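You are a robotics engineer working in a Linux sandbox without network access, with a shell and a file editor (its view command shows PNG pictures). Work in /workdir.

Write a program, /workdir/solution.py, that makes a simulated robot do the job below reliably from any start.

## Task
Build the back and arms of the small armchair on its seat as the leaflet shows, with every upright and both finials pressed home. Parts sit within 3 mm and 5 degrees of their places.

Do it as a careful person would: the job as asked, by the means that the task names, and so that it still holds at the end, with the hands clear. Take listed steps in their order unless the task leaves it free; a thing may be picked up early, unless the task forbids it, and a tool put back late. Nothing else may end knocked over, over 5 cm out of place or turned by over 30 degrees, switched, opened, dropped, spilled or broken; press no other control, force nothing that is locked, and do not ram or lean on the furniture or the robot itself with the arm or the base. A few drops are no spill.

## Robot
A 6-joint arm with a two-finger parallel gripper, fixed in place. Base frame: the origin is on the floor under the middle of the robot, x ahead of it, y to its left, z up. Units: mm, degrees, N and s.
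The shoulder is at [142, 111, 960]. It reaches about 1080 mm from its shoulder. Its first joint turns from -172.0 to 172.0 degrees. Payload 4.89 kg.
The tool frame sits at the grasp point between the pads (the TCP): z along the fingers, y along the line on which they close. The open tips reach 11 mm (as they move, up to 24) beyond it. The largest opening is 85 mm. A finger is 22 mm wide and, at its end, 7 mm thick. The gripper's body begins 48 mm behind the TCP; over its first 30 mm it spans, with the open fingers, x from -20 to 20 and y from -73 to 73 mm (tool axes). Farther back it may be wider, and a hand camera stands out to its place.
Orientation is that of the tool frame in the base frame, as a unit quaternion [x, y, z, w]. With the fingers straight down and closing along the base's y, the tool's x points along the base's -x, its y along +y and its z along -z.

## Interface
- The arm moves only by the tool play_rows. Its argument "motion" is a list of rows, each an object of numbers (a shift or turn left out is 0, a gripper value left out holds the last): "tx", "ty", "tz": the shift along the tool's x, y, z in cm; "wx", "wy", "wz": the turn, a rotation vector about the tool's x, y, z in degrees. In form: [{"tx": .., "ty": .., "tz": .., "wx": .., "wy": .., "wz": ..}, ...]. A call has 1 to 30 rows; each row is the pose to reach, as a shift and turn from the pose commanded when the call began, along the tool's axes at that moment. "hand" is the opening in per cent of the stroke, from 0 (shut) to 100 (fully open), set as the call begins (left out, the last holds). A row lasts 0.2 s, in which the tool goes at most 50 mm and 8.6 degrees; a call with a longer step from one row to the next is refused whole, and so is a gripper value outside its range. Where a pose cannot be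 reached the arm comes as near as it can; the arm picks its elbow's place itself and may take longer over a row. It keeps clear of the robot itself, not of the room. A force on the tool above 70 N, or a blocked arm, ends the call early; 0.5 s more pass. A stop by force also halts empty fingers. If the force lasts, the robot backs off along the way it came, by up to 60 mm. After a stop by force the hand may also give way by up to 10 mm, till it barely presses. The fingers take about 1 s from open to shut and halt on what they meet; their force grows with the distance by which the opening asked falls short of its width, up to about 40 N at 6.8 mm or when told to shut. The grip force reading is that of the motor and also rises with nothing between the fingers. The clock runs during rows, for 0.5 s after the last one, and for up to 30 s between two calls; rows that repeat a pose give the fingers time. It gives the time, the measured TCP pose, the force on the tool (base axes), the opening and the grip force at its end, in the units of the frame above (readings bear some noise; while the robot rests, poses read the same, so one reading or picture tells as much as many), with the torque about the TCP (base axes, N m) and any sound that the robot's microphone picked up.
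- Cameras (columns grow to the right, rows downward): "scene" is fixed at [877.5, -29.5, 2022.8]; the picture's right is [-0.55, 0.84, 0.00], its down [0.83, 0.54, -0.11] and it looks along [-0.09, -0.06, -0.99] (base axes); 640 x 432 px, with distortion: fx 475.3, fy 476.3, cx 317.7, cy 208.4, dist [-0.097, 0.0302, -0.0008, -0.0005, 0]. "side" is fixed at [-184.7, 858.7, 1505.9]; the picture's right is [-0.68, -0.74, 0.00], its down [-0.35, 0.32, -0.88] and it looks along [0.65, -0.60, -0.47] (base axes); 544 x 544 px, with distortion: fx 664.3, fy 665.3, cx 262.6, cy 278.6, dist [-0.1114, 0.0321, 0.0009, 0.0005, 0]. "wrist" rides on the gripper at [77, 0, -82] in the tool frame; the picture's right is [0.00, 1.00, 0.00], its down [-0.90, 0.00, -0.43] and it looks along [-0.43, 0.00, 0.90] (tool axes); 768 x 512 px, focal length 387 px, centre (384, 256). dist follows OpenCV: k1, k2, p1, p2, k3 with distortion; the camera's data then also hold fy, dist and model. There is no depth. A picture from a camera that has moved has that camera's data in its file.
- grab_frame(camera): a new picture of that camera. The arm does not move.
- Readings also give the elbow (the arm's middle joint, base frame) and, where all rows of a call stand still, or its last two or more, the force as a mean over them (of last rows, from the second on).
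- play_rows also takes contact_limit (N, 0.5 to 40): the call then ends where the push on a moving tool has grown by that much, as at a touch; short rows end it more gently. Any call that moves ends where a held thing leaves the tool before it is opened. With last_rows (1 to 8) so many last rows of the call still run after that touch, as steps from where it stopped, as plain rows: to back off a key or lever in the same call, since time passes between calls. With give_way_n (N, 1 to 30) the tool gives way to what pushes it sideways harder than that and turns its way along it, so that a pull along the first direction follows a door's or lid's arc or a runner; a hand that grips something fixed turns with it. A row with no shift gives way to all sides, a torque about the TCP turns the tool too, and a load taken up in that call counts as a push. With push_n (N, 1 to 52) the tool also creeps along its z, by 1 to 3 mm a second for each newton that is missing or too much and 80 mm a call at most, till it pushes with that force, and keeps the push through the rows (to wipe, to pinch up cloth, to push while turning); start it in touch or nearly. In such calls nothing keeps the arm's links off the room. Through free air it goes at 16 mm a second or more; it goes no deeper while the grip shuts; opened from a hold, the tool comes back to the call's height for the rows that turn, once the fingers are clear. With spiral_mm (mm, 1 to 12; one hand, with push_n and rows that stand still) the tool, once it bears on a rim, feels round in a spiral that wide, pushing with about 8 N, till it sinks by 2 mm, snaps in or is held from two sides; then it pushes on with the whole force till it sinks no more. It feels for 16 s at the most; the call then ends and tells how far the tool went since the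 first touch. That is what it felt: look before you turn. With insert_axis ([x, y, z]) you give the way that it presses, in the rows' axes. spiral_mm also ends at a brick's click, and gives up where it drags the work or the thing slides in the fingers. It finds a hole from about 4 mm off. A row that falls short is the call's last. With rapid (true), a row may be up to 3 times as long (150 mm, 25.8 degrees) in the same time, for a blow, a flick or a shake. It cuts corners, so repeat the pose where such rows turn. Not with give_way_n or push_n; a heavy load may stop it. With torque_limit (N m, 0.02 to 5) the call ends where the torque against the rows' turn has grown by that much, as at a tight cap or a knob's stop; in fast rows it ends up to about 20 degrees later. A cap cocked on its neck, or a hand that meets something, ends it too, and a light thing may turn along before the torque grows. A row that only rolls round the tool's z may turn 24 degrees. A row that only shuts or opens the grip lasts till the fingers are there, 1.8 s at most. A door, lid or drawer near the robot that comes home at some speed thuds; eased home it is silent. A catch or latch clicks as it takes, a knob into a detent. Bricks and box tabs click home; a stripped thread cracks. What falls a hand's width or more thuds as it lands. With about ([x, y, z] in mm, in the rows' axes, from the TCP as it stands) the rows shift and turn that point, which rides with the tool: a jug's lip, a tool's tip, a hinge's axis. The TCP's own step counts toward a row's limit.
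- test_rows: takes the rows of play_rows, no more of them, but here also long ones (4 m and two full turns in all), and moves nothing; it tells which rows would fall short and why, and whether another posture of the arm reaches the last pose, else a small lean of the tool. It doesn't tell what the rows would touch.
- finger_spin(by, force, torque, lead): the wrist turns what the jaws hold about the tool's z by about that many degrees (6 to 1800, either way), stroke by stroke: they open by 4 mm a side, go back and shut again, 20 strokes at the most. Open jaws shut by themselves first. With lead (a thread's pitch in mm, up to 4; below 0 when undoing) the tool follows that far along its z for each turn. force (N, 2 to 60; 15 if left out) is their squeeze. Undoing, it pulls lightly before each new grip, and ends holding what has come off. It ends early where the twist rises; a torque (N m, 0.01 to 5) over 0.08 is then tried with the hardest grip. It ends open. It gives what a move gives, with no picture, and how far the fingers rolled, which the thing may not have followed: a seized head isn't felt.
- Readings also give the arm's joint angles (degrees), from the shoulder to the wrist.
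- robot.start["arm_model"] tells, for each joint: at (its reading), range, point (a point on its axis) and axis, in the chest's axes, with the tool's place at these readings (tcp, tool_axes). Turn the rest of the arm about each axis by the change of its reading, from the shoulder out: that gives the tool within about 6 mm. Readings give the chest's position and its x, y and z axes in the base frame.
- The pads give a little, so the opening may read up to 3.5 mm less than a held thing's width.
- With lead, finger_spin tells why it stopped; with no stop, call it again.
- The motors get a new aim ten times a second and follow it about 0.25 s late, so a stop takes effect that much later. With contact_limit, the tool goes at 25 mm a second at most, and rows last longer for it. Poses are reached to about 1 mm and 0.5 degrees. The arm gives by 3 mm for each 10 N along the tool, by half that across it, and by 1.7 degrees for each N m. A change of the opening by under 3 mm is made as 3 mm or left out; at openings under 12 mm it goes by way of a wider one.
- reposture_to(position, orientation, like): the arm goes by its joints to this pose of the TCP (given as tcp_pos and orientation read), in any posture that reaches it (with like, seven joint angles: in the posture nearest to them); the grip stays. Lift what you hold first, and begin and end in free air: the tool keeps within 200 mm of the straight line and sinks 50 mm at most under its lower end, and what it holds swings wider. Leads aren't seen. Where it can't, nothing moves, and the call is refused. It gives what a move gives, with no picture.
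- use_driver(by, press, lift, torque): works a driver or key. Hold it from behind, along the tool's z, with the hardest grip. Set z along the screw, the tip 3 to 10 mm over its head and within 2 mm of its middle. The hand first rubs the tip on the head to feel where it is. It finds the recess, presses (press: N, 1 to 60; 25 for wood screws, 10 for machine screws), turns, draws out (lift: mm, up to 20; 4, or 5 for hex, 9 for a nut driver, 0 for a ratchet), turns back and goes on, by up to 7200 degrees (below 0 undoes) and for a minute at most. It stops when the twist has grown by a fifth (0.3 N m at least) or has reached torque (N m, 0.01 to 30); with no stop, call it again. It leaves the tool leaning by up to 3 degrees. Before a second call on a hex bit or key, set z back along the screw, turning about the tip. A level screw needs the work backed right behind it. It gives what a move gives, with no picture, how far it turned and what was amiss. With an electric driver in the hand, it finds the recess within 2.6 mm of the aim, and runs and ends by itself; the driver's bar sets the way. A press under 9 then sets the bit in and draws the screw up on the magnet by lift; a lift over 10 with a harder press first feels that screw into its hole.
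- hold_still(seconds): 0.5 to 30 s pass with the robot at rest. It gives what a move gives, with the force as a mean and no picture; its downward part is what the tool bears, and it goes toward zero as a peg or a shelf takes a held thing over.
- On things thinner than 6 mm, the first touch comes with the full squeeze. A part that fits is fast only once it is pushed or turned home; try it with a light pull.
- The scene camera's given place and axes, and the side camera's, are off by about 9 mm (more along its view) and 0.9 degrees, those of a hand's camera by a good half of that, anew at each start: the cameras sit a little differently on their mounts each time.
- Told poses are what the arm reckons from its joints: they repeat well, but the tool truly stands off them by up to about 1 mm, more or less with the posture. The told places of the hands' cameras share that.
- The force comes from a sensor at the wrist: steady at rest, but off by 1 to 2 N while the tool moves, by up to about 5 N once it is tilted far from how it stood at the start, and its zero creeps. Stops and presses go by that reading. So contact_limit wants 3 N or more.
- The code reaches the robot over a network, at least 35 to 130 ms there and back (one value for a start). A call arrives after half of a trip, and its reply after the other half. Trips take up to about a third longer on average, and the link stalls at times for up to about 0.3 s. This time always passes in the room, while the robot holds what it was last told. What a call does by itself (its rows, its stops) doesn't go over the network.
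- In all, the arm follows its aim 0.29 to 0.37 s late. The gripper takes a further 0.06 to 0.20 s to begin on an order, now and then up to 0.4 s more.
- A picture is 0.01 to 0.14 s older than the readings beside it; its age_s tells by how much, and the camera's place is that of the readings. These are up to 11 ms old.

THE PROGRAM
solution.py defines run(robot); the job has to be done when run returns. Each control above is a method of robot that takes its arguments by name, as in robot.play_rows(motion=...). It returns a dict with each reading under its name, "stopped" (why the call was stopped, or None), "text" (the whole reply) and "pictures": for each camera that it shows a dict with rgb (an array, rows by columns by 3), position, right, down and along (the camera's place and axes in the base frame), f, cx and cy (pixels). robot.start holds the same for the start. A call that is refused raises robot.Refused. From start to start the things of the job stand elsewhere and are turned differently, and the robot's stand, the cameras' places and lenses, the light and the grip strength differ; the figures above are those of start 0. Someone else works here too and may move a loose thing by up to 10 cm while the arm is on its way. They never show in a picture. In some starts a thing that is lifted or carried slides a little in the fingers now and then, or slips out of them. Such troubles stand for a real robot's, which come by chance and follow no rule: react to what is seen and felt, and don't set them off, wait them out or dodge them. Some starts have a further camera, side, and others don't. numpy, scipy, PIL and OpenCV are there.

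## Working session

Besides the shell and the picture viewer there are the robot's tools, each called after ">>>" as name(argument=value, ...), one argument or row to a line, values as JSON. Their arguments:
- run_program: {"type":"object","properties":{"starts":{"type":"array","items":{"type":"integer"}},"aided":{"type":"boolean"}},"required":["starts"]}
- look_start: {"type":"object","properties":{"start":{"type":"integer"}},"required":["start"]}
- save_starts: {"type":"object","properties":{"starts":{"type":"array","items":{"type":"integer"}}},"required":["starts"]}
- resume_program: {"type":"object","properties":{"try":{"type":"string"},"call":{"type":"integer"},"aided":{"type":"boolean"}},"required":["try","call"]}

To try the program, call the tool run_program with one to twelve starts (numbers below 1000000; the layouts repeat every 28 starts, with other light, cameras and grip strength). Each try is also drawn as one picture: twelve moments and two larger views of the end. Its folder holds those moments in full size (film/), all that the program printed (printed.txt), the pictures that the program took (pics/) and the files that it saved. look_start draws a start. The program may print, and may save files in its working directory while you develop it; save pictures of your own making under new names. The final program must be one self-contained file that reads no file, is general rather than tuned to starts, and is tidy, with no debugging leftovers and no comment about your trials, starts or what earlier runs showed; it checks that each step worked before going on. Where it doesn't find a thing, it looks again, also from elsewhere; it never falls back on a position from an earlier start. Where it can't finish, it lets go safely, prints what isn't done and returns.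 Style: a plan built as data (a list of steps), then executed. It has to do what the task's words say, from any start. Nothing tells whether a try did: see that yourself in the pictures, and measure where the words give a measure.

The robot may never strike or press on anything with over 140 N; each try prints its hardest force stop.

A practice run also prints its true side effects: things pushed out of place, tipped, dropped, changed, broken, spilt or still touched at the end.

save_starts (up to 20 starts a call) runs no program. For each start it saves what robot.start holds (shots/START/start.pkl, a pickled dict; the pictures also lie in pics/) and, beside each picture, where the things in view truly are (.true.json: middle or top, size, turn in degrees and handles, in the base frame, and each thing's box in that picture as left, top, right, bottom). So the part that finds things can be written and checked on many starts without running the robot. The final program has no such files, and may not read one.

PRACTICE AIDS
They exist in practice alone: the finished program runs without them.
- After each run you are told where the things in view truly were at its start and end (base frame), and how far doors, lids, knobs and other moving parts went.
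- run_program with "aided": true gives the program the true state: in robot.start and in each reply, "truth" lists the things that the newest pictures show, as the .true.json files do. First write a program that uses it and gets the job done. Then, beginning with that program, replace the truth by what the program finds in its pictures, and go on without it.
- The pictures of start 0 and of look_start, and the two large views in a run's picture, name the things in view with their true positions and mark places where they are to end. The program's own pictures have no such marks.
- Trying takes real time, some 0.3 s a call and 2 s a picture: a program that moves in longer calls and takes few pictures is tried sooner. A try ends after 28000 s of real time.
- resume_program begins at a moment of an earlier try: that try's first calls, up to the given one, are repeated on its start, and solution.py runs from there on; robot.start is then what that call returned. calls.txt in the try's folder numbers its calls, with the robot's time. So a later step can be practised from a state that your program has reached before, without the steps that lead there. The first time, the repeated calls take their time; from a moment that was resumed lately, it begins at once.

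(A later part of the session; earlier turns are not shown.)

```bash
cd /workdir; cat dev/p1_geometry.py; cat dev/p3_motion.py
```

```text
"""Builds the back and arms of the small armchair on its seat, in the leaflet's order.

The fixed camera finds things roughly; the wrist camera, calibrated on the seat's holes, finds them
exactly, both where they lie and in the fingers. Units: mm, degrees, N. Poses are 4x4 matrices.
"""
from contextlib import suppress
from dataclasses import dataclass, field
from functools import lru_cache
from itertools import cycle, product, takewhile

import cv2
import numpy as np
from scipy.ndimage import gaussian_filter1d, map_coordinates
from scipy.optimize import least_squares
from scipy.spatial.transform import Rotation


class Trouble(Exception):
    """A step did not work out, but may if tried again."""


class DeadEnd(Exception):
    """The job can't be taken further."""


# ---------------------------------------------------------------- frames

UP = np.array([0.0, 0.0, 1.0])
FINGERS_DOWN = np.diag([-1.0, 1.0, -1.0, 1.0])
inverse = np.linalg.inv
norm = np.linalg.norm


def frame(x=0.0, y=0.0, z=0.0, yaw=0.0, lean=0.0, roll=0.0):
    """A pose; a positive lean swings its downward axis toward its heading."""
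    pose = np.eye(4)
    if yaw or lean or roll:
        pose[:3, :3] = Rotation.from_euler("ZYX", [yaw, -lean, roll], degrees=True).as_matrix()
    pose[:3, 3] = x, y, z
    return pose


def coordinates(pose):
    """The arguments of frame() that give this pose."""
    yaw, pitch, roll = Rotation.from_matrix(pose[:3, :3]).as_euler("ZYX", degrees=True)
    return np.array([*pose[:3, 3], yaw, -pitch, roll])


def nudge(step):
    """The pose of a shift and a rotation vector."""
    pose = np.eye(4)
    pose[:3, :3] = Rotation.from_rotvec(step[3:], degrees=True).as_matrix()
    pose[:3, 3] = step[:3]
    return pose


def difference(a, b):
    """The shift and rotation vector that lead from pose a to pose b, in a's axes."""
    step = inverse(a) @ b
    return np.r_[step[:3, 3], Rotation.from_matrix(step[:3, :3]).as_rotvec(degrees=True)]


def moved(pose, points):
    return np.asarray(points, float) @ pose[:3, :3].T + pose[:3, 3]


def raised(pose, height):
    return frame(z=height) @ pose


def unit(vectors):
    return vectors / norm(vectors, axis=-1, keepdims=True)


def wrapped(angle):
    return (angle + 180) % 360 - 180


def arc(x, y, radius, first=0, last=360, count=12):
    angles = np.radians(np.linspace(first, last, count, endpoint=last - first < 360))
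    return np.c_[x + radius * np.cos(angles), y + radius * np.sin(angles)]


def at_height(outline, z):
    return np.c_[outline, np.broadcast_to(z, len(outline))]


def mirrored(half):
    return np.vstack([half, half[::-1] * [1, -1]])


def rectangle(x, y, length, width):
    return np.array([[1, 1], [-1, 1], [-1, -1], [1, -1]]) * [length / 2, width / 2] + [x, y]


# ---------------------------------------------------------------- the kit

class Board:
    """A flat part: an anticlockwise outline, raised from z = 0 to its height.

    Here and for a turning, `flat` is its pose when it lies on a level plane, with its middle over the origin.
    """

    def __init__(self, name, outline, height, bevel=0.0, convex_pieces=None):
        self.name, self.height, self.bevel = name, height, bevel
        self.pieces = [self.solid(piece, height) for piece in convex_pieces or [outline]]
        sides = np.roll(outline, -1, axis=0) - outline
        lengths = norm(sides, axis=1)
        marks = np.arange(1.0, lengths.sum(), 3.0)
        index = np.searchsorted(np.cumsum(lengths), marks)
        back = (np.cumsum(lengths)[index] - marks)[:, None]
        along = unit(sides[index])
        self.rim = outline[index] + sides[index] - back * along
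        self.outward = at_height(along[:, ::-1] * [1, -1], 0)
        self.points = at_height(self.rim, 0)
        self.centre = np.r_[self.rim.mean(axis=0), height / 2]
        self.flat = frame(*-self.centre[:2])

    @staticmethod
    def solid(outline, height):
        return np.vstack([at_height(outline, 0), at_height(outline, height)])

    def silhouette(self, eye):
        """Points on the contour as seen from the eye, and their outward directions."""
        side_shows = np.sum((eye[:2] - self.rim) * self.outward[:, :2], axis=1) > 0
        return at_height(self.rim, np.where(side_shows, self.bevel, self.height - self.bevel)), self.outward


class Turning:
    """A turned part: (height, radius) pairs from its foot up, and the height it is held at."""

    def __init__(self, name, profile, held_at=60):
        self.name, self.held_at = name, held_at
        self.profile = np.array(profile, float)
        self.height = self.profile[-1, 0]
        rings = [at_height(arc(0, 0, radius), z) for z, radius in profile]
        self.pieces = [np.vstack(pair) for pair in zip(rings, rings[1:])]
        self.points = np.vstack(rings)
        self.centre = self.height / 2 * UP
        heights = np.arange(self.height)
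        balance = np.average(heights, weights=self.radius(heights) ** 2) * UP
        sides = [frame(lean=lean) @ frame(*-self.centre) for lean in np.arange(-96, -70, 0.25)]
        self.flat = min((raised(side, -moved(side, self.points)[:, 2].min()) for side in sides),
                        key=lambda side: moved(side, balance)[2])
        marks = np.arange(3, self.height - 3, min(2.0, self.height / 30))
        self.marks = marks[(np.abs(self.radius(marks + 6) - self.radius(marks - 2)) < 1.6) | (self.height < 50)]
        shoulders = [z for (below, inner), (z, outer) in zip(profile, profile[1:]) if z - below < 1 and outer > inner]
        self.ends = [(z, sign, np.vstack([at_height(arc(0, 0, self.radius(z - sign * step), count=72), z - sign * step)
                                          for step in (0, 0.8, 1.7, 3, 5, 8, 12)]))
                     for z, sign in [(0, -1), (self.height, 1)] + [(z, -1) for z in shoulders]]

    def radius(self, z):
        return np.interp(z, *self.profile.T)

    def silhouette(self, eye):
        """Points on the contour as seen from the eye, and their outward directions."""
        toward = unit(eye * [1, 1, 0])
        side = np.cross(UP, toward)
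        radii, slopes = self.radius(self.marks), self.radius(self.marks + 0.5) - self.radius(self.marks - 0.5)
        cosines = (radii + slopes * (eye[2] - self.marks)) / norm(eye[:2])
        marks, radii, slopes, cosines = (a[np.abs(cosines) < 0.8, None] for a in (self.marks, radii, slopes, cosines))
        spokes = [cosines * toward + sign * np.sqrt(1 - cosines ** 2) * side for sign in (-1, 1)]
        points = [radii * spoke + marks * UP for spoke in spokes]
        outward = [spoke - slopes * UP for spoke in spokes]
        for z, sign, skin in self.ends:
            sight = unit(z * UP - eye)
            fan = arc(0, 0, 1, -60, 60, 15) @ [sign * unit(UP - sight * sight[2]), side]
            seen = (skin - eye) / ((skin - eye) @ sight)[:, None]
            points.append(skin[np.argmax(seen @ fan.T, axis=0)])
            outward.append(fan)
        return np.vstack(points), np.vstack(outward)


def bow(y):
    """How far the chair's back curves out behind the line of its posts."""
    return 26 * (1 - (y / 120) ** 2)


def bowed(y, offset):
    return np.c_[bow(y) + offset, y]


def rail_outline(y):
    return np.vstack([bowed(y, 10.3), bowed(y, -10.3)[::-1]])


def tenon(radius, shoulder):
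    return [(0, radius - 1.7), (1.7, radius), (HOLE_DEPTH, radius), (HOLE_DEPTH + 0.1, shoulder)]


HOLE_DEPTH, CHAMFER = 16, 1.1
LONG_SPINDLE = Turning("long spindle", tenon(4.95, 6.6) + [(33, 6.6), (75, 7.5), (205, 4), (228, 4), (230, 2.5)])
BACK_POST = Turning("back post", tenon(6.95, 10.4) + [(23, 10.4), (28, 9.2), (48, 12), (63, 12.8), (106, 8.9), (113, 12.1),
                                                      (121, 12.1), (121.1, 8), (182, 8), (212, 6), (269, 6), (271, 5)])
SHORT_SPINDLE = Turning("short spindle", tenon(4.95, 6.6) + [(29, 6.6), (58, 7.5), (121, 6), (121.1, 4), (130, 4),
                                                             (132, 2.5)])
ARM_STUMP = Turning("arm stump", tenon(5.95, 9) + [(23, 9), (27, 8), (46, 10.6), (60, 11.1), (103, 8), (115, 9), (121, 9),
                                                   (121.1, 5), (130, 5), (132, 3.5)])
FINIAL = Turning("ball finial", [(0, 9.5), (6, 10.5), (6.5, 9.2), (11, 12), (17.6, 13.4), (24.8, 12.3), (30, 7.5)], 17)
CHAIR_ARM = Board("chair arm", mirrored(np.vstack([arc(1.6, 1.9, 14.5, 0, 89), arc(-176.8, 3, 17.5, 89, 180)])), 18, 1.5)
RAIL_STATIONS = np.linspace(-141.5, 141.5, 25)
CREST_RAIL = Board("crest rail", rail_outline(RAIL_STATIONS), 42, 1,
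                   [rail_outline(RAIL_STATIONS[i:i + 3]) for i in range(0, 24, 2)])
TALL_RACK = Board("tall rack", rectangle(0, 0, 220, 110), 36)
SHORT_RACK = Board("short rack", rectangle(0, 0, 170, 110), 36)
SEAT = Board("seat", mirrored(np.vstack([bowed(np.linspace(0.1, 120, 9), 26), arc(-2, 120, 29, 25, 90),
                                         arc(-174, 119, 30, 90, 180)])), 22)
SEAT.pieces += [Board.solid(cleat * [1, sign], 14) for sign in (-1, 1) for cleat in (
    rectangle(-26, 158, 44, 18), rectangle(-133, 158, 44, 18), rectangle(59, 43, 18, 44), rectangle(-213, 43, 18, 44))]
LEAFLET = Board("leaflet", rectangle(0, 0, 174, 420), 277)
LEAFLET.pieces = [at_height(rectangle(x, 0, 14.5, 420), 1.6 * (rectangle(x, 0, 14.5, 420)[:, 0] + 87))
                  for x in np.linspace(-80, 80, 12)]

# What each rack holds, as (shape, x, y, z) in the rack's frame.
STOCK = {
    TALL_RACK: [(LONG_SPINDLE, -84, 0, 8)] + [(shape, x, y, 8) for shape, x in (
        (LONG_SPINDLE, -28), (LONG_SPINDLE, 28), (BACK_POST, 84)) for y in (-28, 28)],
    SHORT_RACK: [(shape, x, y, z) for shape, x, z in (
        (FINIAL, -56, 36), (SHORT_SPINDLE, 0, 8), (ARM_STUMP, 56, 8)) for y in (-28, 28)],
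}

# The seat's frame lies on the table midway between the posts, x toward the back.
FOOT = SEAT.height - HOLE_DEPTH
SIDES = (-120, 120)
SPINDLE_ROW = (-76, -38, 0, 38, 76)
SEAT_HOLES = np.array([(bow(y), y, 5) for y in SPINDLE_ROW]
                      + [(x, y, radius) for x, radius in ((0, 7), (-83, 5), (-166, 6)) for y in SIDES])
POST_TOP = FOOT + BACK_POST.height
ARM_LEVEL = FOOT + 121
RAIL_LEVEL = FOOT + 216
FINIAL_LEVEL = POST_TOP - 12
TABLE_HEIGHT = 740
NOWHERE = frame(-3000)


@dataclass(eq=False)
class Thing:
    """Something on the table; its pose is relative to its carrier, if it has one."""
    shape: object
    pose: np.ndarray = field(default_factory=lambda: NOWHERE)
    carrier: object = None
    load: list = field(default_factory=list)

    @property
    def place(self):
        return self.pose if self.carrier is None else self.carrier.place @ self.pose

    @property
    def lying(self):
        return self.place[2, 2] < 0.7

    @property
    def rest(self):
        """Its pose on a level plane, with its middle over the origin."""
        return np.eye(4) if isinstance(self.shape, Turning) and not self.lying else self.shape.flat

    def put(self, pose, carrier=None):
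        if self.carrier is not None:
            self.carrier.load.remove(self)
        self.pose, self.carrier = pose, carrier
        if carrier is not None:
            carrier.load.append(self)

    def pieces(self):
        """Its convex pieces and those of its load, in its own frame."""
        return self.shape.pieces + [moved(part.pose, piece) for part in self.load for piece in part.pieces()]


def stocked_rack(shape):
    rack = Thing(shape)
    for part, x, y, z in STOCK[shape]:
        Thing(part).put(frame(x, y, z), rack)
    return rack


# ---------------------------------------------------------------- moving

BASE_AXIS = np.array([60.0, 0.0, 960.0])
ARM_LENGTH, WRIST_OFFSET, WRIST_LINK, TOOL_LENGTH = 817.0, 134.0, 99.7, 241.7
CAMERA = np.array([77.0, 0.0, -82.0])
SIGHT = unit(np.array([-0.16, 0.0, 1.0]))
STROKE = 85.0
CLEARANCE = 24


def tool_pose(point, yaw, lean):
    """The fingers at a point, leaning toward a heading, with the camera behind them."""
    return frame(*point, yaw, lean) @ FINGERS_DOWN


def backed(pose, distance):
    return pose @ frame(z=-distance)


def displaced(pose, ahead, left=0.0):
    """A tool pose shifted level, along its heading and across it."""
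    return frame(*moved(frame(yaw=coordinates(pose @ FINGERS_DOWN)[3]), (ahead, left, 0))) @ pose


def bearing(point):
    return np.degrees(np.arctan2(point[1] - BASE_AXIS[1], point[0] - BASE_AXIS[0]))


def viewing_pose(target, yaw, lean, distance):
    """The tool pose that has the target in the middle of the picture's free part."""
    return tool_pose(target, yaw, lean) @ frame(*-(CAMERA + distance * SIGHT))


def in_sight(pose, points):
    """Whether the wrist camera shows all points clear of the fingers from this tool pose."""
    x, y, z = (moved(inverse(pose), points) - CAMERA).T
    return np.all((x < 0.09 * z) & (x > -0.52 * z) & (np.abs(y) < 0.85 * z))


def posture(pose):
    """The arm at this tool pose: spare reach, first joint, wrist bend, last joint, wrist housings."""
    axis = pose[:3, 2]
    wrist = pose[:3, 3] - TOOL_LENGTH * axis - BASE_AXIS
    swing = np.arctan2(wrist[1], wrist[0]) - np.arcsin(min(WRIST_OFFSET / norm(wrist[:2]), 1))
    left = np.array([-np.sin(swing), np.cos(swing), 0])
    out = unit(np.cross(axis, left))
    housings = wrist - WRIST_LINK * out - np.outer([0, 0.5, 1], WRIST_OFFSET * left)
    roll = -np.degrees(np.arctan2(-out @ pose[:3, 1], -out @ pose[:3, 0]))
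    return (ARM_LENGTH - norm(housings[2]), np.degrees(swing), np.degrees(np.arccos(left @ axis)), roll,
            np.vstack([housings, wrist - WRIST_LINK / 2 * out, wrist]) + BASE_AXIS)


def reachable(pose, spare=5):
    slack, _, bend, roll, _ = posture(pose)
    return spare < slack < 600 and 22 < bend < 158 and abs(roll) < 164


def block(low, high):
    axes = [np.linspace(a, b, int(np.ceil((b - a) / 9)) + 1) for a, b in zip(low, high)]
    return np.stack(np.meshgrid(*axes), axis=-1).reshape(-1, 3)


def tip_reach(gap):
    """How far the finger tips stand out beyond the TCP."""
    return 24 - 13 * (gap / STROKE) ** 2


@lru_cache(maxsize=None)
def hand_points(gap):
    """Points all over the gripper and its camera, in the tool frame."""
    tip, half = tip_reach(gap), gap / 2
    stations = np.array([(tip, 11, half + 7.5), (tip - 20, 11, half + 8), (tip - 36, 12, half + 16),
                         (tip - 46, 14, half + 31), (tip - 57, 19, half + 35),
                         (-58 - gap / 4, 19, 62 + gap / 8), (-98, 19, 62 + gap / 8)])
    levels = np.arange(tip, -98, -4)
    depths, widths = (np.interp(-levels, -stations[:, 0], column) for column in stations.T[1:])
    finger = np.vstack([block((-depth, half, z), (depth, width, z)) for z, depth, width in zip(levels, depths, widths)])
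    body = np.vstack([at_height(arc(0, 0, 40, count=20), z) for z in range(-95, -250, -12)])
    return np.vstack([finger, finger * [1, -1, 1], body,
                      block((-56, -18, -125), (-32, 18, -76)), block((40, -14, -122), (98, 14, -80))])


class Relief:
    """The height of everything on the table, for keeping the hand clear."""

    def __init__(self, table, things):
        self.chart = Chart(TABLE_AREA, 3.0)
        self.table = table
        self.heights = np.full(self.chart.shape, table, np.float32)
        pieces = [moved(thing.place, piece) for thing in things for piece in thing.shape.pieces]
        for piece in sorted(pieces, key=lambda piece: piece[:, 2].max()):
            self.chart.paint(self.heights, piece, piece[:, 2].max())
        self.widened = {}

    def room(self, points, margin):
        """The least height of the points over anything within the margin around them."""
        if margin not in self.widened:
            self.widened[margin] = self.chart.grown(self.heights, margin)
        return (points[:, 2] - self.widened[margin][self.chart.cells(points)]).min()

    def allows(self, pose, points, margin, over=None, spare=5):
        """Whether the arm reaches this pose with these points of the tool frame and its wrist clear."""
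        return (reachable(pose, spare) and self.room(posture(pose)[4], 70) > 70
                and self.room(moved(pose, points), margin) > (margin if over is None else over))

    def leeway(self, poses, points):
        """The widest margin that the hand has at all these poses, or 0."""
        fitting = takewhile(lambda margin: all(self.allows(pose, points, margin, 2) for pose in poses), (3, 6, 9, 12))
        return max(fitting, default=0)


def hand_coordinates(pose):
    """Coordinates of a tool pose, with the yaw counted the way the last joint can turn to it."""
    values = coordinates(pose @ FINGERS_DOWN)
    _, swing, _, roll, _ = posture(pose)
    values[3] = swing - roll + wrapped(values[3] - swing + roll)
    return values


def between(a, b, step, turn, eased=False):
    """Tool poses on the line between two sets of hand coordinates."""
    count = max(norm(b[:3] - a[:3]) / step, np.abs(b[3:] - a[3:]).sum() / turn)
    count = int(count * (1.6 if eased else 1)) + 1 + eased
    shares = np.arange(1, count + 1) / count
    if eased:
        shares = (1 - np.cos(np.pi * shares)) / 2
    return [frame(*(a + share * (b - a))) @ FINGERS_DOWN for share in shares]


def route(start, goal, relief, points):
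    """Corners of a free way, or None: straight, or else up, drawn in toward the base as need be, and down."""
    a, b = hand_coordinates(start), hand_coordinates(goal)
    known = {}

    def free(first, last, margin=CLEARANCE):
        key = (*first, *last, margin)
        if key not in known:
            known[key] = all(relief.allows(pose, points, margin, spare=1) for pose in between(first, last, 9, 3))
        return known[key]

    def ways_out(end, height):
        for pull in (0, 60, 120, 200, 280):
            top = end - np.r_[pull * unit(end[:2] - BASE_AXIS[:2]), min(end[2] - height, 0), 0, 0, 0]
            for share in (1, 0.5, 0) if pull else (1,):
                corner = np.r_[end[:2], end[2] + share * (top[2] - end[2]), end[3:]]
                if free(top, top) and free(end, corner, 2) and free(corner, top, 2):
                    yield pull, [corner, top]
                    break

    if free(a, b):
        return [a, b]
    for height in relief.table + np.arange(90, 500, 25):
        pairs = [(pull_a + pull_b, [a, *out, *back[::-1], b])
                 for pull_a, out in ways_out(a, height) for pull_b, back in ways_out(b, height)]
        for _, corners in sorted(pairs, key=lambda pair: pair[0]):
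            if free(corners[2], corners[3]):
                return corners
    return None


class Hand:
    """The gripper, moved relative to its measured pose."""

    def __init__(self, robot):
        self.robot, self.reading = robot, robot.start
        self.heard = ""
        self.load = []
        self.free_force = np.zeros(3)

    @property
    def place(self):
        pose = frame(*self.reading["tcp_pos"])
        pose[:3, :3] = Rotation.from_quat(self.reading["orientation"]).as_matrix()
        return pose

    @property
    def gap(self):
        return self.reading["finger_gap"]

    @property
    def force(self):
        return np.array(self.reading.get("mean force", self.reading["contact_force"]))

    @property
    def push(self):
        return self.force - self.free_force

    def tare(self):
        """Takes the present force as that of free air, and listens afresh."""
        self.free_force, self.heard = self.force, ""

    def play(self, steps, **options):
        """Plays shifts and turns in the tool's axes; returns whether they ran to their end."""
        names = ("tx", "ty", "tz", "wx", "wy", "wz")
        rows = [dict(zip(names, map(float, step / [10, 10, 10, 1, 1, 1]))) for step in np.array(steps)]
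        try:
            self.reading = self.robot.play_rows(motion=rows, **options)
        except self.robot.Refused as refusal:
            raise Trouble(f"a move was refused ({refusal})") from refusal
        self.heard += str(self.reading.get("heard", ""))
        return not self.reading["stopped"]

    def glide(self, goal, step=40, **options):
        """Moves straight through free air."""
        poses = between(hand_coordinates(self.place), hand_coordinates(goal), step, 7, eased=True)
        for first in range(0, len(poses), 28):
            steps = [difference(self.place, pose) for pose in poses[first:first + 28]]
            if not self.play(steps + steps[-1:] * 2, **options):
                raise Trouble(f"the hand was {self.reading['stopped']}")
        if norm(self.place[:3, 3] - goal[:3, 3]) > 12:
            raise Trouble("the hand fell short of its goal")

    def settle(self, goal):
        """Glides gently to the goal and trims off what error is left."""
        for _ in range(3):
            self.glide(goal, 12, contact_limit=8)
            error = difference(self.place, goal)
            if norm(error[:3]) < 0.7 and norm(error[3:]) < 0.3:
                return

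    def shift(self, way, step, limit=None):
        """Moves by a vector in base axes; returns False where the push against it grew by the limit."""
        count = int(norm(way) / step) + 1
        local = np.r_[way @ self.place[:3, :3], 0, 0, 0] / count
        before = self.force
        for done in range(0, count, 27):
            steps = [local * (k + 1) for k in range(min(27, count - done))]
            if not self.play(steps + steps[-1:] * 3, **({"contact_limit": limit} if limit else {})):
                return False
            if limit and (before - self.force) @ unit(way) > limit - 1:
                return False
        return True

    def lift(self, height):
        """Moves up; returns False where something holds the hand down or the load leaves it."""
        level = self.place[2, 3] + height
        for _ in range(8):
            if self.shift((level - self.place[2, 3]) * UP, 3, limit=6):
                return True
            if self.push[2] < -5 or "left the tool" in str(self.reading["stopped"]):
                break
        return False

    def press(self, most):
        """Pushes down ever harder until a joint snaps or the fingers slide; returns whether it snapped."""
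        pushes = [0, 0]
        for _ in range(14):
            pushes.append(self.push[2])
            if "snap" in self.heard or pushes[-1] > most or 10 < pushes[-1] < pushes[-3] + 1:
                break
            self.shift(-2.5 * UP, 1)
        self.relax()
        return "snap" in self.heard

    def relax(self):
        """Gives way until the force is back at its value in free air."""
        for _ in range(4):
            if norm(self.push) < 3.5:
                return
            self.shift(self.push * [0.2, 0.2, 0.4], 3)

    def set_gap(self, gap):
        self.play(np.zeros((7, 6)), hand=float(min(100, 100 * gap / STROKE)))
```

```bash
cd /workdir; sed -n 1,400p dev/p4_job.py
```

```text
# ---------------------------------------------------------------- choosing grips

APPROACH = 75
LIFT = 45
HOVER = 30


@dataclass(frozen=True, eq=False)
class Grip:
    """A way to hold a part, in the part's frame.

    pose: the tool; hinge: the pads' middle, y along the closing line; cost: how little it is liked.
    With a roll, the hand comes in leaning sideways and the part tips to suit as the fingers shut.
    """
    pose: np.ndarray
    hinge: np.ndarray
    width: float
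    cost: float = 0.0
    roll: float = 0.0

    @property
    def opening(self):
        return round(self.width + 12 + abs(self.roll) / 2)

    @property
    def entry(self):
        return self.hinge @ frame(roll=self.roll) @ inverse(self.hinge) @ self.pose


def tips_at(point, yaw, lean, gap):
    """The tool pose that has the lowest edge of the finger tips at a point."""
    return tool_pose(point, yaw, lean) @ frame(-11 * np.sign(lean), 0, -tip_reach(gap))


def tip_grip(shape, x, y, z, yaw, lean, width, cost, roll=0):
    """A grip on a board with the finger tips, which come down to the height z; the pads bear evenly around x, y."""
    angle, depth = np.radians(abs(lean)), shape.height - z
    ahead = min(22 * np.cos(angle), depth / np.tan(angle)) if lean else 0
    behind = min(37 * np.sin(angle), depth * np.tan(angle))
    edge = moved(frame(x, y, z, yaw), (np.sign(lean) * (behind - ahead) / 2, 0, 0))
    return Grip(tips_at(edge, yaw, lean, width), frame(x, y, z + 10, yaw), width, cost, roll)


def standing_grip(shape, station, lean, setback, cost):
    """A grip on a turning that stands upright, at some height on it."""
    width = 2 * shape.radius(station + np.arange(-14, 15)).max()
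    return Grip(backed(tool_pose(station * UP, 0, lean), setback), frame(z=station), width, cost)


def lying_grips(shape, makeshift):
    """Ways to hold a turning that lies on its side; leaning toward its foot lets the hand stand it up."""
    if makeshift:
        ways = product(shape.held_at + np.array([0, -25, 25, 50, 80, 110]), (0, 180), range(-45, 46, 15))
    else:
        ways = product([shape.held_at], [0], (-45, -55))
    for station, yaw, lean in ways:
        if 15 < station < shape.height - 10:
            pose = tips_at((moved(shape.flat, station * UP)[0], 0, 2.5), yaw, lean, 2 * shape.radius(station))
            yield Grip(inverse(shape.flat) @ pose, frame(z=station), 2 * shape.radius(station),
                       abs(station - shape.held_at) / 15 + abs(lean) / 15)


@lru_cache(maxsize=None)
def grips(shape, makeshift=False, lying=False):
    """Ways to hold a part, best first; makeshift ones only serve to bring it nearer."""
    if lying:
        found = lying_grips(shape, makeshift)
    elif shape is CHAIR_ARM and makeshift:
        found = [tip_grip(shape, x, 0, 3, yaw, lean, 33 - x * 0.046, abs(x + 95) / 15 + abs(lean) / 15)
                 for x, yaw, lean in product(range(-170, 0, 25), (0, 180), range(-45, 46, 15))]
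    elif shape is CHAIR_ARM:
        found = [tip_grip(shape, x, 0, 3, 0, lean, 33 - x * 0.046, abs(x + 100) / 10 + abs(lean) / 15)
                 for x, lean in product((-100, -112, -125, -145), (-15, 0, 10, 20, 30))]
    elif shape is CREST_RAIL:
        ways = (product(range(-90, 91, 30), range(-45, 31, 15), (0, -8, 8, -16, 16)) if makeshift else
                product(range(-40, 41, 10), range(-45, 16, 15), [0]))
        found = [tip_grip(shape, bow(y), y, 12, side + np.degrees(np.arctan(y / 277)), lean, 20.5,
                          abs(y) / 10 + abs(lean) / 15 + abs(roll) / 5, roll)
                 for (y, lean, roll), side in product(ways, (-90, 90))]
    elif shape is FINIAL:
        found = [standing_grip(shape, shape.held_at, lean, 13, abs(lean - 30) / 5) for lean in (30, 20, 40)]
    else:
        found = [standing_grip(shape, shape.held_at + higher, 45, 11, higher / 12) for higher in (0, 20, 40)]
    return sorted(found, key=lambda grip: grip.cost)


def roomiest(relief, place, tool, opening, lift, spins=False):
    """A part's pose, spun about its upright axis if it may be, and the room that this leaves the hand."""
    def leeway(pose):
        way_in = [backed(pose @ tool, APPROACH * share) for share in (0, 1 / 3, 2 / 3, 1)]
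        return relief.leeway([raised(pose @ tool, lift), *way_in], hand_points(opening))

    poses = [frame(*place[:3, 3], bearing(place[:3, 3]) + turn) for turn in sorted(range(-75, 76, 5), key=abs)]
    return max(((pose, leeway(pose)) for pose in (poses if spins and place[2, 2] > 0.9 else [place])), key=lambda pair: pair[1])


def choose_grip(relief, options, source, target, lift, spins=False):
    """The best grip that works at both places, with the part's poses there, or None."""
    best, best_cost = None, np.inf
    for grip in options:
        if grip.cost - 2 < best_cost:
            start, room = roomiest(relief, source, grip.entry, grip.opening, LIFT, spins)
            end, more_room = roomiest(relief, target, grip.pose, grip.opening, lift, spins) if room else (None, 0)
            cost = grip.cost - min(room, more_room) / 6
            if more_room and cost < best_cost:
                best, best_cost = (grip, start, end), cost
    return best


def usable(relief, options, place, lift=LIFT, spins=False):
    """The grips that work at a place."""
    return [grip for grip in options if roomiest(relief, place, grip.entry, grip.opening, lift, spins)[1]]


# ---------------------------------------------------------------- finding things

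MIDWAY = tool_pose((450, 0, 1130), 0, 0)
PARKING = [tool_pose((250, y, 1130), np.sign(y) * 60, 0) for y in (-450, 450)]
LEAST_SHARE = {SEAT: 0.6, TALL_RACK: 0.6, SHORT_RACK: 0.6, CHAIR_ARM: 0.6, LEAFLET: 0.08}
SEAT_VIEWS = ((75, 5, 290), (0, 0, 290), (-75, 5, 290), (-30, 35, 260), (10, 45, 230))


class Bench:
    """The robot and what it knows of the table."""

    def __init__(self, robot):
        self.robot, self.hand = robot, Hand(robot)
        self.mount = self.scene_error = np.eye(4)
        self.table, self.table_top = TABLE_HEIGHT, None
        self.chair, self.leaflet = Thing(SEAT), Thing(LEAFLET)
        self.racks = [stocked_rack(shape) for shape in STOCK]
        self.loose = [Thing(shape) for shape in (CHAIR_ARM, CHAIR_ARM, CREST_RAIL)]

    def relief(self, *ignored, planned=()):
        standing = [self.chair, *self.racks, self.leaflet, *self.loose, *planned]
        things = [thing for base in standing for thing in (base, *base.load)]
        return Relief(self.table, [thing for thing in things if thing not in ignored])

    def hand_with_load(self):
        return np.vstack([hand_points(round(self.hand.gap))]
                         + [moved(part.pose, part.shape.points) for part in self.hand.load])

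    def way_to(self, goal):
        corners = route(self.hand.place, goal, self.relief(), self.hand_with_load())
        if corners is None:
            raise Trouble("there is no free way for the hand")
        return corners

    def travel(self, goal):
        for corner in self.way_to(goal)[1:]:
            self.hand.glide(frame(*corner) @ FINGERS_DOWN)
        self.hand.tare()

    def look(self, last_row=FINGER_ROW):
        view = View(self.robot.grab_frame(camera="wrist")["pictures"]["wrist"], last_row)
        view.pose = view.told @ self.mount
        return view

    def look_at(self, points, yaw, lean, distance):
        """A picture of the points from the free pose nearest to the wanted one."""
        relief, middle = self.relief(), (points.min(axis=0) + points.max(axis=0)) / 2
        changes = product((0, -20, 20, -45, 45, -70, 70), (0, 10, -10, 20, -20, 30), (0, 40, 80, 140, 220))
        for turn, tilt, farther in sorted(changes, key=lambda change: np.abs(change) @ [1 / 3, 1, 1 / 4]):
            pose = viewing_pose(middle, yaw + turn, lean + tilt, distance + farther)
            if in_sight(pose, points) and relief.allows(pose, self.hand_with_load(), 30):
                self.travel(pose)
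                return self.look()
        raise Trouble("there is no free place to look from")

    def overviews(self):
        """Pictures of the table: from the fixed camera with the arm drawn aside, then from the wrist."""
        for parking in sorted(PARKING, key=lambda pose: norm(pose - self.hand.place)):
            self.travel(MIDWAY)
            self.travel(parking)
            view = View(self.robot.grab_frame(camera="scene")["pictures"]["scene"])
            view.pose = self.scene_error @ view.told
            self.table_top = table_top(view)
            yield view
        for y in (-500, -250, 0, 250, 500):
            point = np.array([[780, y, self.table]])
            yield self.look_at(point, bearing(point[0]), 10, 520)

    def take_stock(self, sought):
        """Finds these things roughly, wherever they are on the table."""
        sought = list(sought)
        for view in self.overviews():
            survey = Survey(view, *self.table_top)
            for thing in (self.chair, *self.racks, *self.loose):
                if thing not in sought:
                    survey.discount(thing)
            for thing in list(sought):
                pose, share = survey.find(thing)
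                if share > LEAST_SHARE.get(thing.shape, 0.38):
                    thing.pose = pose
                    survey.discount(thing)
                    sought.remove(thing)
            if not sought:
                return
        raise Trouble(f"the {sought[0].shape.name} isn't to be seen")

    def survey(self, _):
        """Finds all things, and calibrates the cameras on the seat."""
        self.hand.glide(raised(self.hand.place, max(0, MIDWAY[2, 3] - self.hand.place[2, 3])))
        things = [self.chair, *self.racks, self.leaflet, *self.loose]
        self.take_stock(things)
        rough, middle = self.chair.pose, [(-70, 0, SEAT.height)]
        views = [self.look_at(moved(rough, middle), bearing(rough[:3, 3]), 10, 330)]
        seat = match_holes(views[0], rough[:3, 3], self.table)
        if seat is None:
            raise Trouble("the seat's holes aren't to be seen")
        correction = frame(*(seat - rough)[:2, 3])
        self.scene_error = correction @ self.scene_error
        self.table_top[0].shift(correction)
        for thing in things:
            thing.pose = correction @ thing.pose
        self.chair.pose = seat
        for turn, lean, distance in SEAT_VIEWS:
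            views.append(self.look_at(moved(seat, middle), bearing(seat[:3, 3]) + turn, lean, distance))
        for _ in range(2):
            mount, seat, error = calibrate(views, seat)
        if error > 0.6:
            raise Trouble("the wrist camera can't be calibrated")
        self.mount, self.chair.pose, self.table = mount, seat, seat[2, 3]

    def locate(self, thing):
        """Finds a rack or a loose part exactly, near where it is thought to be."""
        shape = thing.shape
        for turn, lean in ((0, 25), (-35, 15), (35, 15)):
            centre = moved(thing.pose, shape.centre)
            view = self.look_at(moved(thing.pose, np.vstack(shape.pieces)), bearing(centre) + turn, lean, 330)
            chart = Chart.around(centre, 330, 2.0, self.table)
            wood = chart.lay_out(view, view.woodness())
            for other in (self.chair, *self.racks):
                if other is not thing:
                    wood *= 1 - chart.shadow(other.pieces(), other.pose, view.eye)
            rest = thing.rest
            yaws = coordinates(thing.pose @ inverse(rest))[3] + np.arange(-15, 16, 3)
            _, rough = match_shape(chart, wood, [moved(rest, piece) for piece in shape.pieces], yaws, view.eye, centre, 45)
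            fits = [fit_contour(view, shape, rough @ frame(yaw=flip) @ rest, [6, 6, 0, 0, 0, 3], 8, True, inverse(rest))
                    for flip in (0, 180)]
            pose, share = max(fits, key=lambda fit: fit[1] + sum(
                fit_contour(view, part.shape, fit[0] @ part.pose, [1, 1, 0, 0, 0, 0], 3)[1] for part in thing.load))
            if share > 0.55:
                thing.pose = pose
                if view.shows(view.project(moved(pose, np.vstack(shape.pieces)))).all():
                    return
        raise Trouble(f"the {shape.name} isn't where it was seen")


# ---------------------------------------------------------------- handling parts

POKES = np.vstack([np.zeros(3), at_height(arc(0, 0, 2.4, count=6), 0)])


class Workshop(Bench):
    """The bench, with ways to handle parts and to join them."""

    def __init__(self, robot):
        super().__init__(robot)
        self.grip = None

    @property
    def held(self):
        return self.hand.load[0]

    @property
    def pads(self):
        """The grip's hinge in the held part's frame, as the part now sits."""
        pads = self.grip.hinge.copy()
        pads[:3, 3] = moved(inverse(self.grip.pose @ self.held.pose), pads[:3, 3])
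        return pads

    @property
    def slide(self):
        """How far the held part has slid down in the fingers."""
        return self.pads[2, 3] - self.grip.hinge[2, 3]

    def confirm(self, part, pose, approach):
        """A last look at a part from the hand's way in, for the rail from nearer its end; returns its pose."""
        peek = displaced(approach, -70)
        wanted = part.shape is CREST_RAIL and self.relief().allows(peek, self.hand_with_load(), 12)
        self.travel(peek if wanted else approach)
        hidden = self.table + TALL_RACK.height - pose[2, 3] if part.carrier else -np.inf
        seen, share = fit_contour(self.look(), part.shape, pose, [2, 2, 0, 0, 0, 0], 8, not part.carrier,
                                  inverse(part.rest), hidden)
        if share < 0.35 or norm(difference(pose, seen)[:3]) > 5:
            raise Trouble(f"the {part.shape.name} isn't where it was")
        if wanted:
            self.hand.glide(approach)
        return pose if part.carrier else seen

    def take(self, part, grip, pose):
        """Comes in along the fingers, shuts them on a part and lifts it."""
        hand, name = self.hand, part.shape.name
        hand.set_gap(grip.opening)
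        tool = self.confirm(part, pose, backed(pose @ grip.entry, APPROACH)) @ grip.entry
        hand.settle(tool)
        hand.tare()
        hand.set_gap(0)
        if abs(hand.gap - grip.width) > 5:
            raise Trouble(f"the fingers missed the {name}")
        slack = difference(hand.place, tool)
        if part in self.loose:
            self.loose.remove(part)
        part.put(frame(slack[0], 0, slack[2]) @ inverse(grip.pose), hand)
        self.grip = grip
        hand.relax()
        if not hand.lift(LIFT):
            raise Trouble(f"the {name} doesn't come free")

    def let_go(self, pose, carrier=None):
        if carrier is None:
            self.loose.append(self.held)
        self.held.put(pose, carrier)
        self.hand.set_gap(self.grip.opening)
        self.hand.glide(backed(self.hand.place, APPROACH), 20)

    def lose(self, part):
        part.put(NOWHERE @ part.shape.flat)
        self.loose.append(part)

    def bring(self, pose):
        """Moves the held part gently to a pose close by."""
        self.hand.settle(pose @ inverse(self.held.pose))

    def on_table(self, points):
        """Whether all points lie over the table, well within its edges."""
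        chart, top = self.table_top
        return all(top[chart.cells(points + offset)].all() for offset in at_height(arc(0, 0, 32, count=4), 0))

    def free_spots(self, part, rest):
        """Poses on the bare table that a part could be put down at, the nearest first."""
        relief = self.relief(part)
        here = moved(part.place, part.shape.centre)[:2]
        spots = sorted(product(range(520, 1000, 40), range(-640, 640, 40)),
                       key=lambda spot: norm(spot - here) + 2 * max(norm(spot - BASE_AXIS[:2]), 750))
        for (x, y), turn in product(spots, (0, 30, -30, 60, -60, 90, -90, 120, -120)):
            pose = frame(x, y, self.table, bearing((x, y)) + turn) @ rest
            rim = moved(pose, part.shape.points)
            if self.on_table(rim) and relief.room(rim, 36) > -1:
                yield pose

    def put_down(self, spot):
        self.travel(raised(spot @ raised(self.grip.pose, self.slide), LIFT))
        if self.hand.shift(-(LIFT + 8) * UP, 1.5, limit=5) or self.hand.gap < 3:
            raise Trouble(f"the {self.held.shape.name} doesn't come to rest")
        self.let_go(spot)

    def move_aside(self, part, proper, later):
        """Puts a part where one of the proper grips will work among the later relief; returns whether it could."""
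        relief = self.relief(part)
        makeshift = usable(relief, grips(part.shape, True, part.lying), part.pose)
        for spot in self.free_spots(part, part.rest) if makeshift else ():
            farther = frame(*20 * unit((spot[:3, 3] - BASE_AXIS) * [1, 1, 0])) @ spot
            if usable(later, usable(later, proper, farther), spot) and (
                    choice := choose_grip(relief, makeshift, part.pose, spot, LIFT)):
                grip = choice[0]
                points = np.vstack([hand_points(grip.opening), moved(inverse(grip.pose), part.shape.points)])
                if route(raised(part.pose, LIFT) @ grip.entry, raised(spot, LIFT) @ grip.pose, relief, points):
                    self.take(part, grip, part.pose)
                    self.put_down(spot)
                    return True
        return False

    def drag(self, part):
        """Draws a part that is out of reach nearer, with the finger tips on its top."""
        hand, relief = self.hand, self.relief(part)
        rim = moved(part.pose, part.shape.points)
        middle = moved(part.pose, part.shape.centre) * [1, 1, 2] - self.table * UP
        for length, turn, lean in product((55, 25), (0, -30, 30, -60, 60), (45, 55, 65)):
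            way = moved(frame(yaw=bearing(middle) + turn), (-length, 0, 0))
            tool = tips_at(middle, bearing(middle), lean, 14)
            if (self.on_table(middle[None] + 2 * way) and all(relief.room(rim + share * way, 15 * share) > -1 for share in (0.3, 0.6, 1))
                    and relief.leeway([tool, raised(tool, HOVER), frame(*way) @ tool], hand_points(14))):
                hand.set_gap(14)
                self.travel(raised(tool, HOVER))
                if hand.shift(-(HOVER + 6) * UP, 1.5, limit=4):
                    raise Trouble(f"the fingers missed the {part.shape.name}")
                hand.shift(-3 * UP, 1)
                hand.shift(way, 3)
                hand.shift(HOVER * UP, 8)
                part.pose = frame(*way) @ part.pose
                return
        raise Trouble(f"the {part.shape.name} is out of reach")

    def fetch(self, step):
        """Takes a part of the step's kind; returns its pose at home, spun to suit the hand."""
        home, lift, spins = self.chair.place @ step.place, step.lift, isinstance(step.shape, Turning)
        stock = [part for parts in (self.loose, *(rack.load for rack in self.racks)) for part in parts
                 if part.shape is step.shape]
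        part = min(stock, key=lambda part: (
            part.carrier is not None, norm(moved(part.place, part.shape.centre)[:2] - BASE_AXIS[:2])))
        for _ in range(5):
            self.locate(part.carrier or part)
            relief, options = self.relief(part), grips(part.shape, False, part.lying)
            if choice := choose_grip(relief, options, part.place, home, lift, spins):
                grip, source, home = choice
                self.take(part, grip, source)
                return home
            proper = usable(relief, options, home, lift, spins)
```

```bash
cd /workdir; sed -n 400,750p dev/p4_job.py
```

```text
            proper = usable(relief, options, home, lift, spins)
            if part.carrier or not proper:
                break
            if not self.move_aside(part, proper, relief):
                self.drag(part)
        raise Trouble(f"there is no room to take the {step.shape.name}")

    def viewpoint(self, step, home):
        """The tool pose for a look at the held part before it goes in: above its joint, or for a board short of it."""
        offset = frame(-45, 0, 10) if isinstance(step.shape, Board) else frame()
        return raised(home @ offset, step.lift) @ inverse(self.held.pose)

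    def see_in_hand(self):
        """Measures how the part sits in the fingers; returns the picture."""
        part, shape, pads = self.held, self.held.shape, self.pads
        view = self.look(None if shape is FINIAL else FINGER_ROW)
        along, turn = {CHAIR_ARM: (2, 0.3), CREST_RAIL: (0.5, 0.7)}.get(shape, (0.5, 0.3))

        def fit(slide, pitch, loose=True):
            hinge = raised(pads, slide)
            guess = part.place @ pads @ frame(lean=pitch) @ inverse(hinge)
            spread = [along, 0.5, 2 if loose else 0, 0.3, 4 if loose else 1.5, turn]
            pose, share = fit_contour(view, shape, guess, spread, 10, about=hinge)
            return share - 0.1 * loose - abs(pitch) / 300, pose

        fits = [fit(0, 0, loose=False)]
        if fits[0][0] < 0.85:
            slides = np.arange(self.grip.hinge[2, 3], shape.height + 14, 7) - pads[2, 3]
            fits += [fit(slide, pitch) for slide, pitch in product(slides, (0, -5, 5, -10, 10, -16, 16, -22, 22))]
        score, pose = max(fits, key=lambda fit: fit[0])
        if score > 0.45:
            part.pose = inverse(self.hand.place) @ pose
            if isinstance(shape, Board) or view.shows(view.project(pose[:3, 3])):
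                return view
        raise Trouble(f"the {shape.name} doesn't sit right in the fingers")

    def see_joint(self, view, step, home):
        """How far the hole or the post that the held part goes on stands from its place."""
        if step.is_upright:
            place = moved(home, (HOLE_DEPTH - CHAMFER) * UP)
            pixel = hole_centre(view, view.brightness(), place, step.shape.radius(5), 4)
            return np.zeros(3) if pixel is None else view.on_level(pixel, place[2]) - place
        place = moved(home, step.depth * UP)
        share, top = post_top(view, place, [np.zeros(3)])
        return (top - place) * (share > 0.7)

    def find_post(self, place):
        """Where the top of a post is: it has some play in its hole."""
        best = (0, place)
        for turn, lean in ((0, 30), (35, 20), (-35, 40)):
            view = self.look_at(place[None], bearing(self.chair.place[:3, 3]) + turn, lean, 170)
            best = max(best, post_top(view, place, 2.2 * POKES), key=lambda fit: fit[0])
            if best[0] > 0.9:
                break
        if best[0] < 0.7:
            raise Trouble("a back post doesn't show in its place")
        return best[1]

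    def note_touch(self, level):
        """Corrects the held part's height in the fingers, now that it is known to bear at this level."""
        part = self.held
        part.pose = inverse(self.hand.place) @ raised(part.place, level - part.place[2, 3])

    def carry(self, step, home):
        """Carries a turning to its viewpoint in short stretches, as one that slides down drags its foot."""
        hand, part = self.hand, self.held
        for _ in range(3):
            self.see_in_hand()
            corners, gap = self.way_to(self.viewpoint(step, home)), hand.gap
            with suppress(Trouble):
                for first, last in zip(corners, corners[1:]):
                    for stop in between(first, last, 45, 15):
                        hand.glide(stop, **({"contact_limit": 8} if last[2] < first[2] else {}))
                        if abs(hand.gap - gap) > 1:
                            raise Trouble("it has slid")
                return
            drop = min(self.relief().room(part.place[None, :3, 3], 3), part.shape.height - self.pads[2, 3])
            self.note_touch(part.place[2, 3] - max(drop, 0))
            hand.set_gap(0)
            if hand.gap < 3 or not hand.lift(LIFT):
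                break
        raise Trouble(f"the {part.shape.name} doesn't stay in the fingers")

    def touch_off(self, home):
        """Finds the height of the held upright's foot by a touch on the seat beside its hole."""
        beside = raised(home @ frame(-18), HOLE_DEPTH)
        self.bring(raised(beside, 15))
        if self.hand.shift(-30 * UP, 1.2, limit=4):
            raise Trouble(f"the {self.held.shape.name} doesn't touch the seat")
        self.note_touch(beside[2, 3])

    def feel_down(self, level, depth, limit=5):
        """Lowers the held part until it bears; returns how far above the level it then is."""
        hand = self.hand
        for goal, pace in ((level + depth - 7, 1.2), (level - 6, 1.5)):
            way = goal - self.held.place[2, 3]
            if way < 0 and not hand.shift(way * UP, pace, limit):
                break
        if hand.gap < 3:
            raise Trouble(f"the {self.held.shape.name} has slipped out")
        return self.held.place[2, 3] - level

    def enter(self, step, home):
        """Feels the held part into its joint, as far as it goes without force."""
        hand, level, felt_slide = self.hand, home[2, 3], 0
        self.carry(step, home)
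        for attempt in range(4):
            if attempt:
                felt_slide = self.slide
                hand.shift((level + step.lift - self.held.place[2, 3]) * UP, 3)
                hand.settle(self.viewpoint(step, home))
            view = self.see_in_hand()
            if step.shape is FINIAL and self.slide > 5:
                raise Trouble("the finial has slid in the fingers")
            if step.is_upright and abs(self.slide - felt_slide) > 2.5:
                self.touch_off(home)
                continue
            aim = frame(*self.see_joint(view, step, home)) @ home
            self.bring(raised(aim, step.depth + 8))
            hand.tare()
            for poke in POKES:
                if poke.any():
                    hand.shift(4 * UP, 2)
                    hand.shift((moved(aim, poke) - self.held.place[:3, 3]) * [1, 1, 0], 2)
                left = self.feel_down(level, step.depth)
                if step.slack <= left < step.depth - 1:  # on the chamfer, which guides it in
                    left = self.feel_down(level, step.depth, 9)
                if left < step.slack:
                    return
                if left > step.depth + 1.5:
                    self.note_touch(level + step.depth)
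                if left > step.depth + 1.5 or left > step.depth - 9 and not attempt:
                    break
        raise Trouble(f"the {step.shape.name} doesn't go into its place")

    def level_out(self, points):
        """Turns the held board level about the highest of these points, lest it wedge; returns that point's height."""
        self.see_in_hand()
        x, y, _, yaw, *_ = coordinates(self.held.place)
        height = moved(self.held.place, points)[:, 2].max()
        self.bring(frame(x, y, height + 1, yaw))
        return height

    def slip_over(self, step, home, tops):
        """Slips the held board's holes over the posts' tops, one after the other; returns the height it is then at."""
        span = tops[-1] - tops[0]
        slant = frame(yaw=np.degrees(np.arctan2(-span[0], span[1])), roll=2.5) if span.any() else frame(
            yaw=coordinates(home)[3])
        self.travel(self.viewpoint(step, home))
        self.see_in_hand()
        if self.slide > 5:
            raise Trouble(f"the {step.shape.name} has slid in the fingers")
        for poke in POKES:
            for top, hole in zip(tops, step.holes):
                self.bring(frame(*top + poke + 5 * UP) @ slant @ frame(*-hole))
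                if not self.hand.shift(-(15 if top is tops[-1] else 10) * UP, 1.2, limit=5):
                    break
            height = self.level_out(step.holes)
            if height < top[2] - 5:
                return height
        raise Trouble(f"the {step.shape.name} doesn't go over the posts")

    def lower(self, step, home, height):
        """Lowers the held board along the posts in stages and feels it onto the other uprights."""
        level, pokes = home[2, 3], cycle(POKES)
        poke = next(pokes)
        for _ in range(12):
            self.bring(frame(*poke[:2], height - level) @ home)
            free = self.hand.shift(-min(45, height - level + 6) * UP, 1.5, limit=5)
            height = self.level_out(step.shape.points)
            if height - level < step.slack:
                return
            if not free:
                poke, height = next(pokes), height + 4
        raise Trouble(f"the {step.shape.name} doesn't go onto the uprights")

    def tamp(self, part):
        """Presses a part home from above with the shut fingers."""
        hand, top = self.hand, moved(part.place, part.shape.height * UP)
        tools = [backed(tool_pose(top, bearing(top), lean), tip_reach(0)) @ frame(y=3.5) for lean in (0, 10, 20, 30)]
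        tool = next((tool for tool in tools if reachable(raised(tool, LIFT))), tools[-1])
        hand.set_gap(0)
        self.travel(raised(tool, LIFT))
        if hand.shift(-(LIFT + 7) * UP, 1.5, limit=5):
            self.lose(part)
            raise Trouble(f"the {part.shape.name} has fallen from its place")
        was_home = hand.place[2, 3] < tool[2, 3] + 1
        snapped = hand.press(40)
        hand.shift(LIFT * UP, 8)
        if not (snapped or was_home):
            raise Trouble(f"the {part.shape.name} can't be pressed home")

    def fitted(self, step):
        return next((part for part in self.chair.load if part.pose is step.place), None)

    # ------------------------------------------------------------ the steps

    def lay_ready(self, _):
        """Moves the boards that the uprights would put out of reach."""
        uprights = [Thing(step.shape, self.chair.place @ step.place) for step in PLAN if step.is_upright]
        stock = [part for rack in self.racks for part in rack.load]
        for thing in (*self.racks, *self.loose):
            self.locate(thing)
        for board in list(self.loose):
            step = next(step for step in PLAN if step.shape is board.shape)
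            later = self.relief(board, *stock, planned=uprights)
            proper = usable(later, grips(board.shape), self.chair.place @ step.place, step.lift)
            if not usable(later, proper, board.pose):
                self.move_aside(board, proper, later)

    def press_in(self, step):
        """Takes an upright or a finial and presses it home."""
        snapped = False
        if not self.fitted(step):
            self.enter(step, self.fetch(step))
            snapped = self.hand.press(30)
            self.let_go(step.place, self.chair)
        if not snapped:
            self.tamp(self.fitted(step))

    def thread(self, step):
        """Threads a board over the posts and lowers it onto the uprights."""
        home = self.chair.place @ step.place
        if self.fitted(step):
            view = self.look_at(moved(home, step.shape.points), bearing(home[:3, 3]), 25, 260)
        else:
            tops = [self.find_post(place) for place in moved(raised(home, step.depth), step.holes)]
            self.fetch(step)
            self.lower(step, home, self.slip_over(step, home, tops))
            self.let_go(step.place, self.chair)
            view = self.look()
        if fit_contour(view, step.shape, home, [2, 2, 0, 0, 0, 0.5], 8)[1] < 0.5:
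            raise Trouble(f"the {step.shape.name} doesn't show in its place")

    # ------------------------------------------------------------ when a step fails

    def set_back(self):
        """Puts the held part down on the table, where it can be taken anew."""
        hand, part, relief = self.hand, self.held, self.relief()
        lying = isinstance(part.shape, Turning) and (part.shape is not FINIAL or part.lying)
        rest = part.shape.flat if lying else part.rest
        start = hand.place
        if not hand.lift(max(40 - relief.room(moved(part.place, part.shape.points), 3), 1)):
            hand.glide(start)
            self.let_go(part.place)
            raise DeadEnd(f"the {part.shape.name} is stuck")
        for spot in self.free_spots(part, rest):
            tool = raised(spot @ raised(self.grip.pose, self.slide), 20)
            if relief.leeway([tool, raised(tool, LIFT), backed(tool, APPROACH)], hand_points(self.grip.opening)) > 9:
                return self.put_down(spot)
        raise Trouble(f"there is no room to put the {part.shape.name} down")

    def free_hand(self):
        """Leaves the hand empty and clear of everything."""
        hand = self.hand
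        if hand.load:
            hand.set_gap(0)
            if hand.gap > 3:
                with suppress(Trouble):
                    self.see_in_hand()
                return self.set_back()
            self.lose(self.held)
        if not self.relief().allows(hand.place, self.hand_with_load(), 3):
            hand.set_gap(hand.gap + 10)
            hand.glide(backed(hand.place, APPROACH), 20)

    def carry_out(self, step):
        for attempt in range(6):
            try:
                if attempt:
                    self.free_hand()
                    if step.action is not Workshop.survey:
                        self.take_stock([*self.racks, *self.loose])
                return step.action(self, step)
            except Trouble as trouble:
                reason = trouble
        raise DeadEnd(reason)

    def withdraw(self):
        try:
            self.free_hand()
            self.travel(min(PARKING, key=lambda pose: norm(pose - self.hand.place)))
        except (Trouble, DeadEnd) as trouble:
            print(f"The arm isn't drawn back, as {trouble}.")


# ---------------------------------------------------------------- the plan

@dataclass(frozen=True, eq=False)
class Step:
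    """One step of the job.

    place: the part's pose on the seat; depth: the length of its way in; slack: how much of that may be left
    when it first bears; holes: where the posts pass through it.
    """
    name: str
    action: object
    shape: object = None
    place: np.ndarray = None
    depth: float = 0.0
    slack: float = 0.0
    holes: np.ndarray = None

    @property
    def is_upright(self):
        return self.depth == HOLE_DEPTH

    @property
    def lift(self):
        """How far above its place the part is brought in."""
        return self.depth + (HOVER if self.is_upright else 14 if isinstance(self.shape, Board) else 20)


def upright(shape, x, y):
    return Step(f"press in {shape.name}", Workshop.press_in, shape, frame(x, y, FOOT), HOLE_DEPTH, 12.7)


def board(shape, y, level, posts):
    holes = np.array([(0.0, post - y, 0) for post in posts])
    return Step(f"put on {shape.name}", Workshop.thread, shape, frame(0, y, level), POST_TOP - level, 6, holes)


def finial(y):
    return Step("press on finial", Workshop.press_in, FINIAL, frame(0, y, FINIAL_LEVEL), POST_TOP - FINIAL_LEVEL, 7)


PLAN = [
    Step("find the parts", Workshop.survey),
    Step("lay the boards ready", Workshop.lay_ready),
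    *(upright(LONG_SPINDLE, bow(y), y) for y in sorted(SPINDLE_ROW, key=abs)),
    *(upright(BACK_POST, 0, y) for y in SIDES),
    *(upright(SHORT_SPINDLE, -83, y) for y in SIDES),
    *(upright(ARM_STUMP, -166, y) for y in SIDES),
    *(board(CHAIR_ARM, y, ARM_LEVEL, [y]) for y in SIDES),
    board(CREST_RAIL, 0, RAIL_LEVEL, SIDES),
    *(finial(y) for y in SIDES),
]


def run(robot):
    shop, steps = Workshop(robot), list(PLAN)
    try:
        while steps:
            shop.carry_out(steps[0])
            steps.pop(0)
    except DeadEnd as reason:
        print(f"Stopped, as {reason}. Not done: {', '.join(step.name for step in steps)}.")
    shop.withdraw()
```

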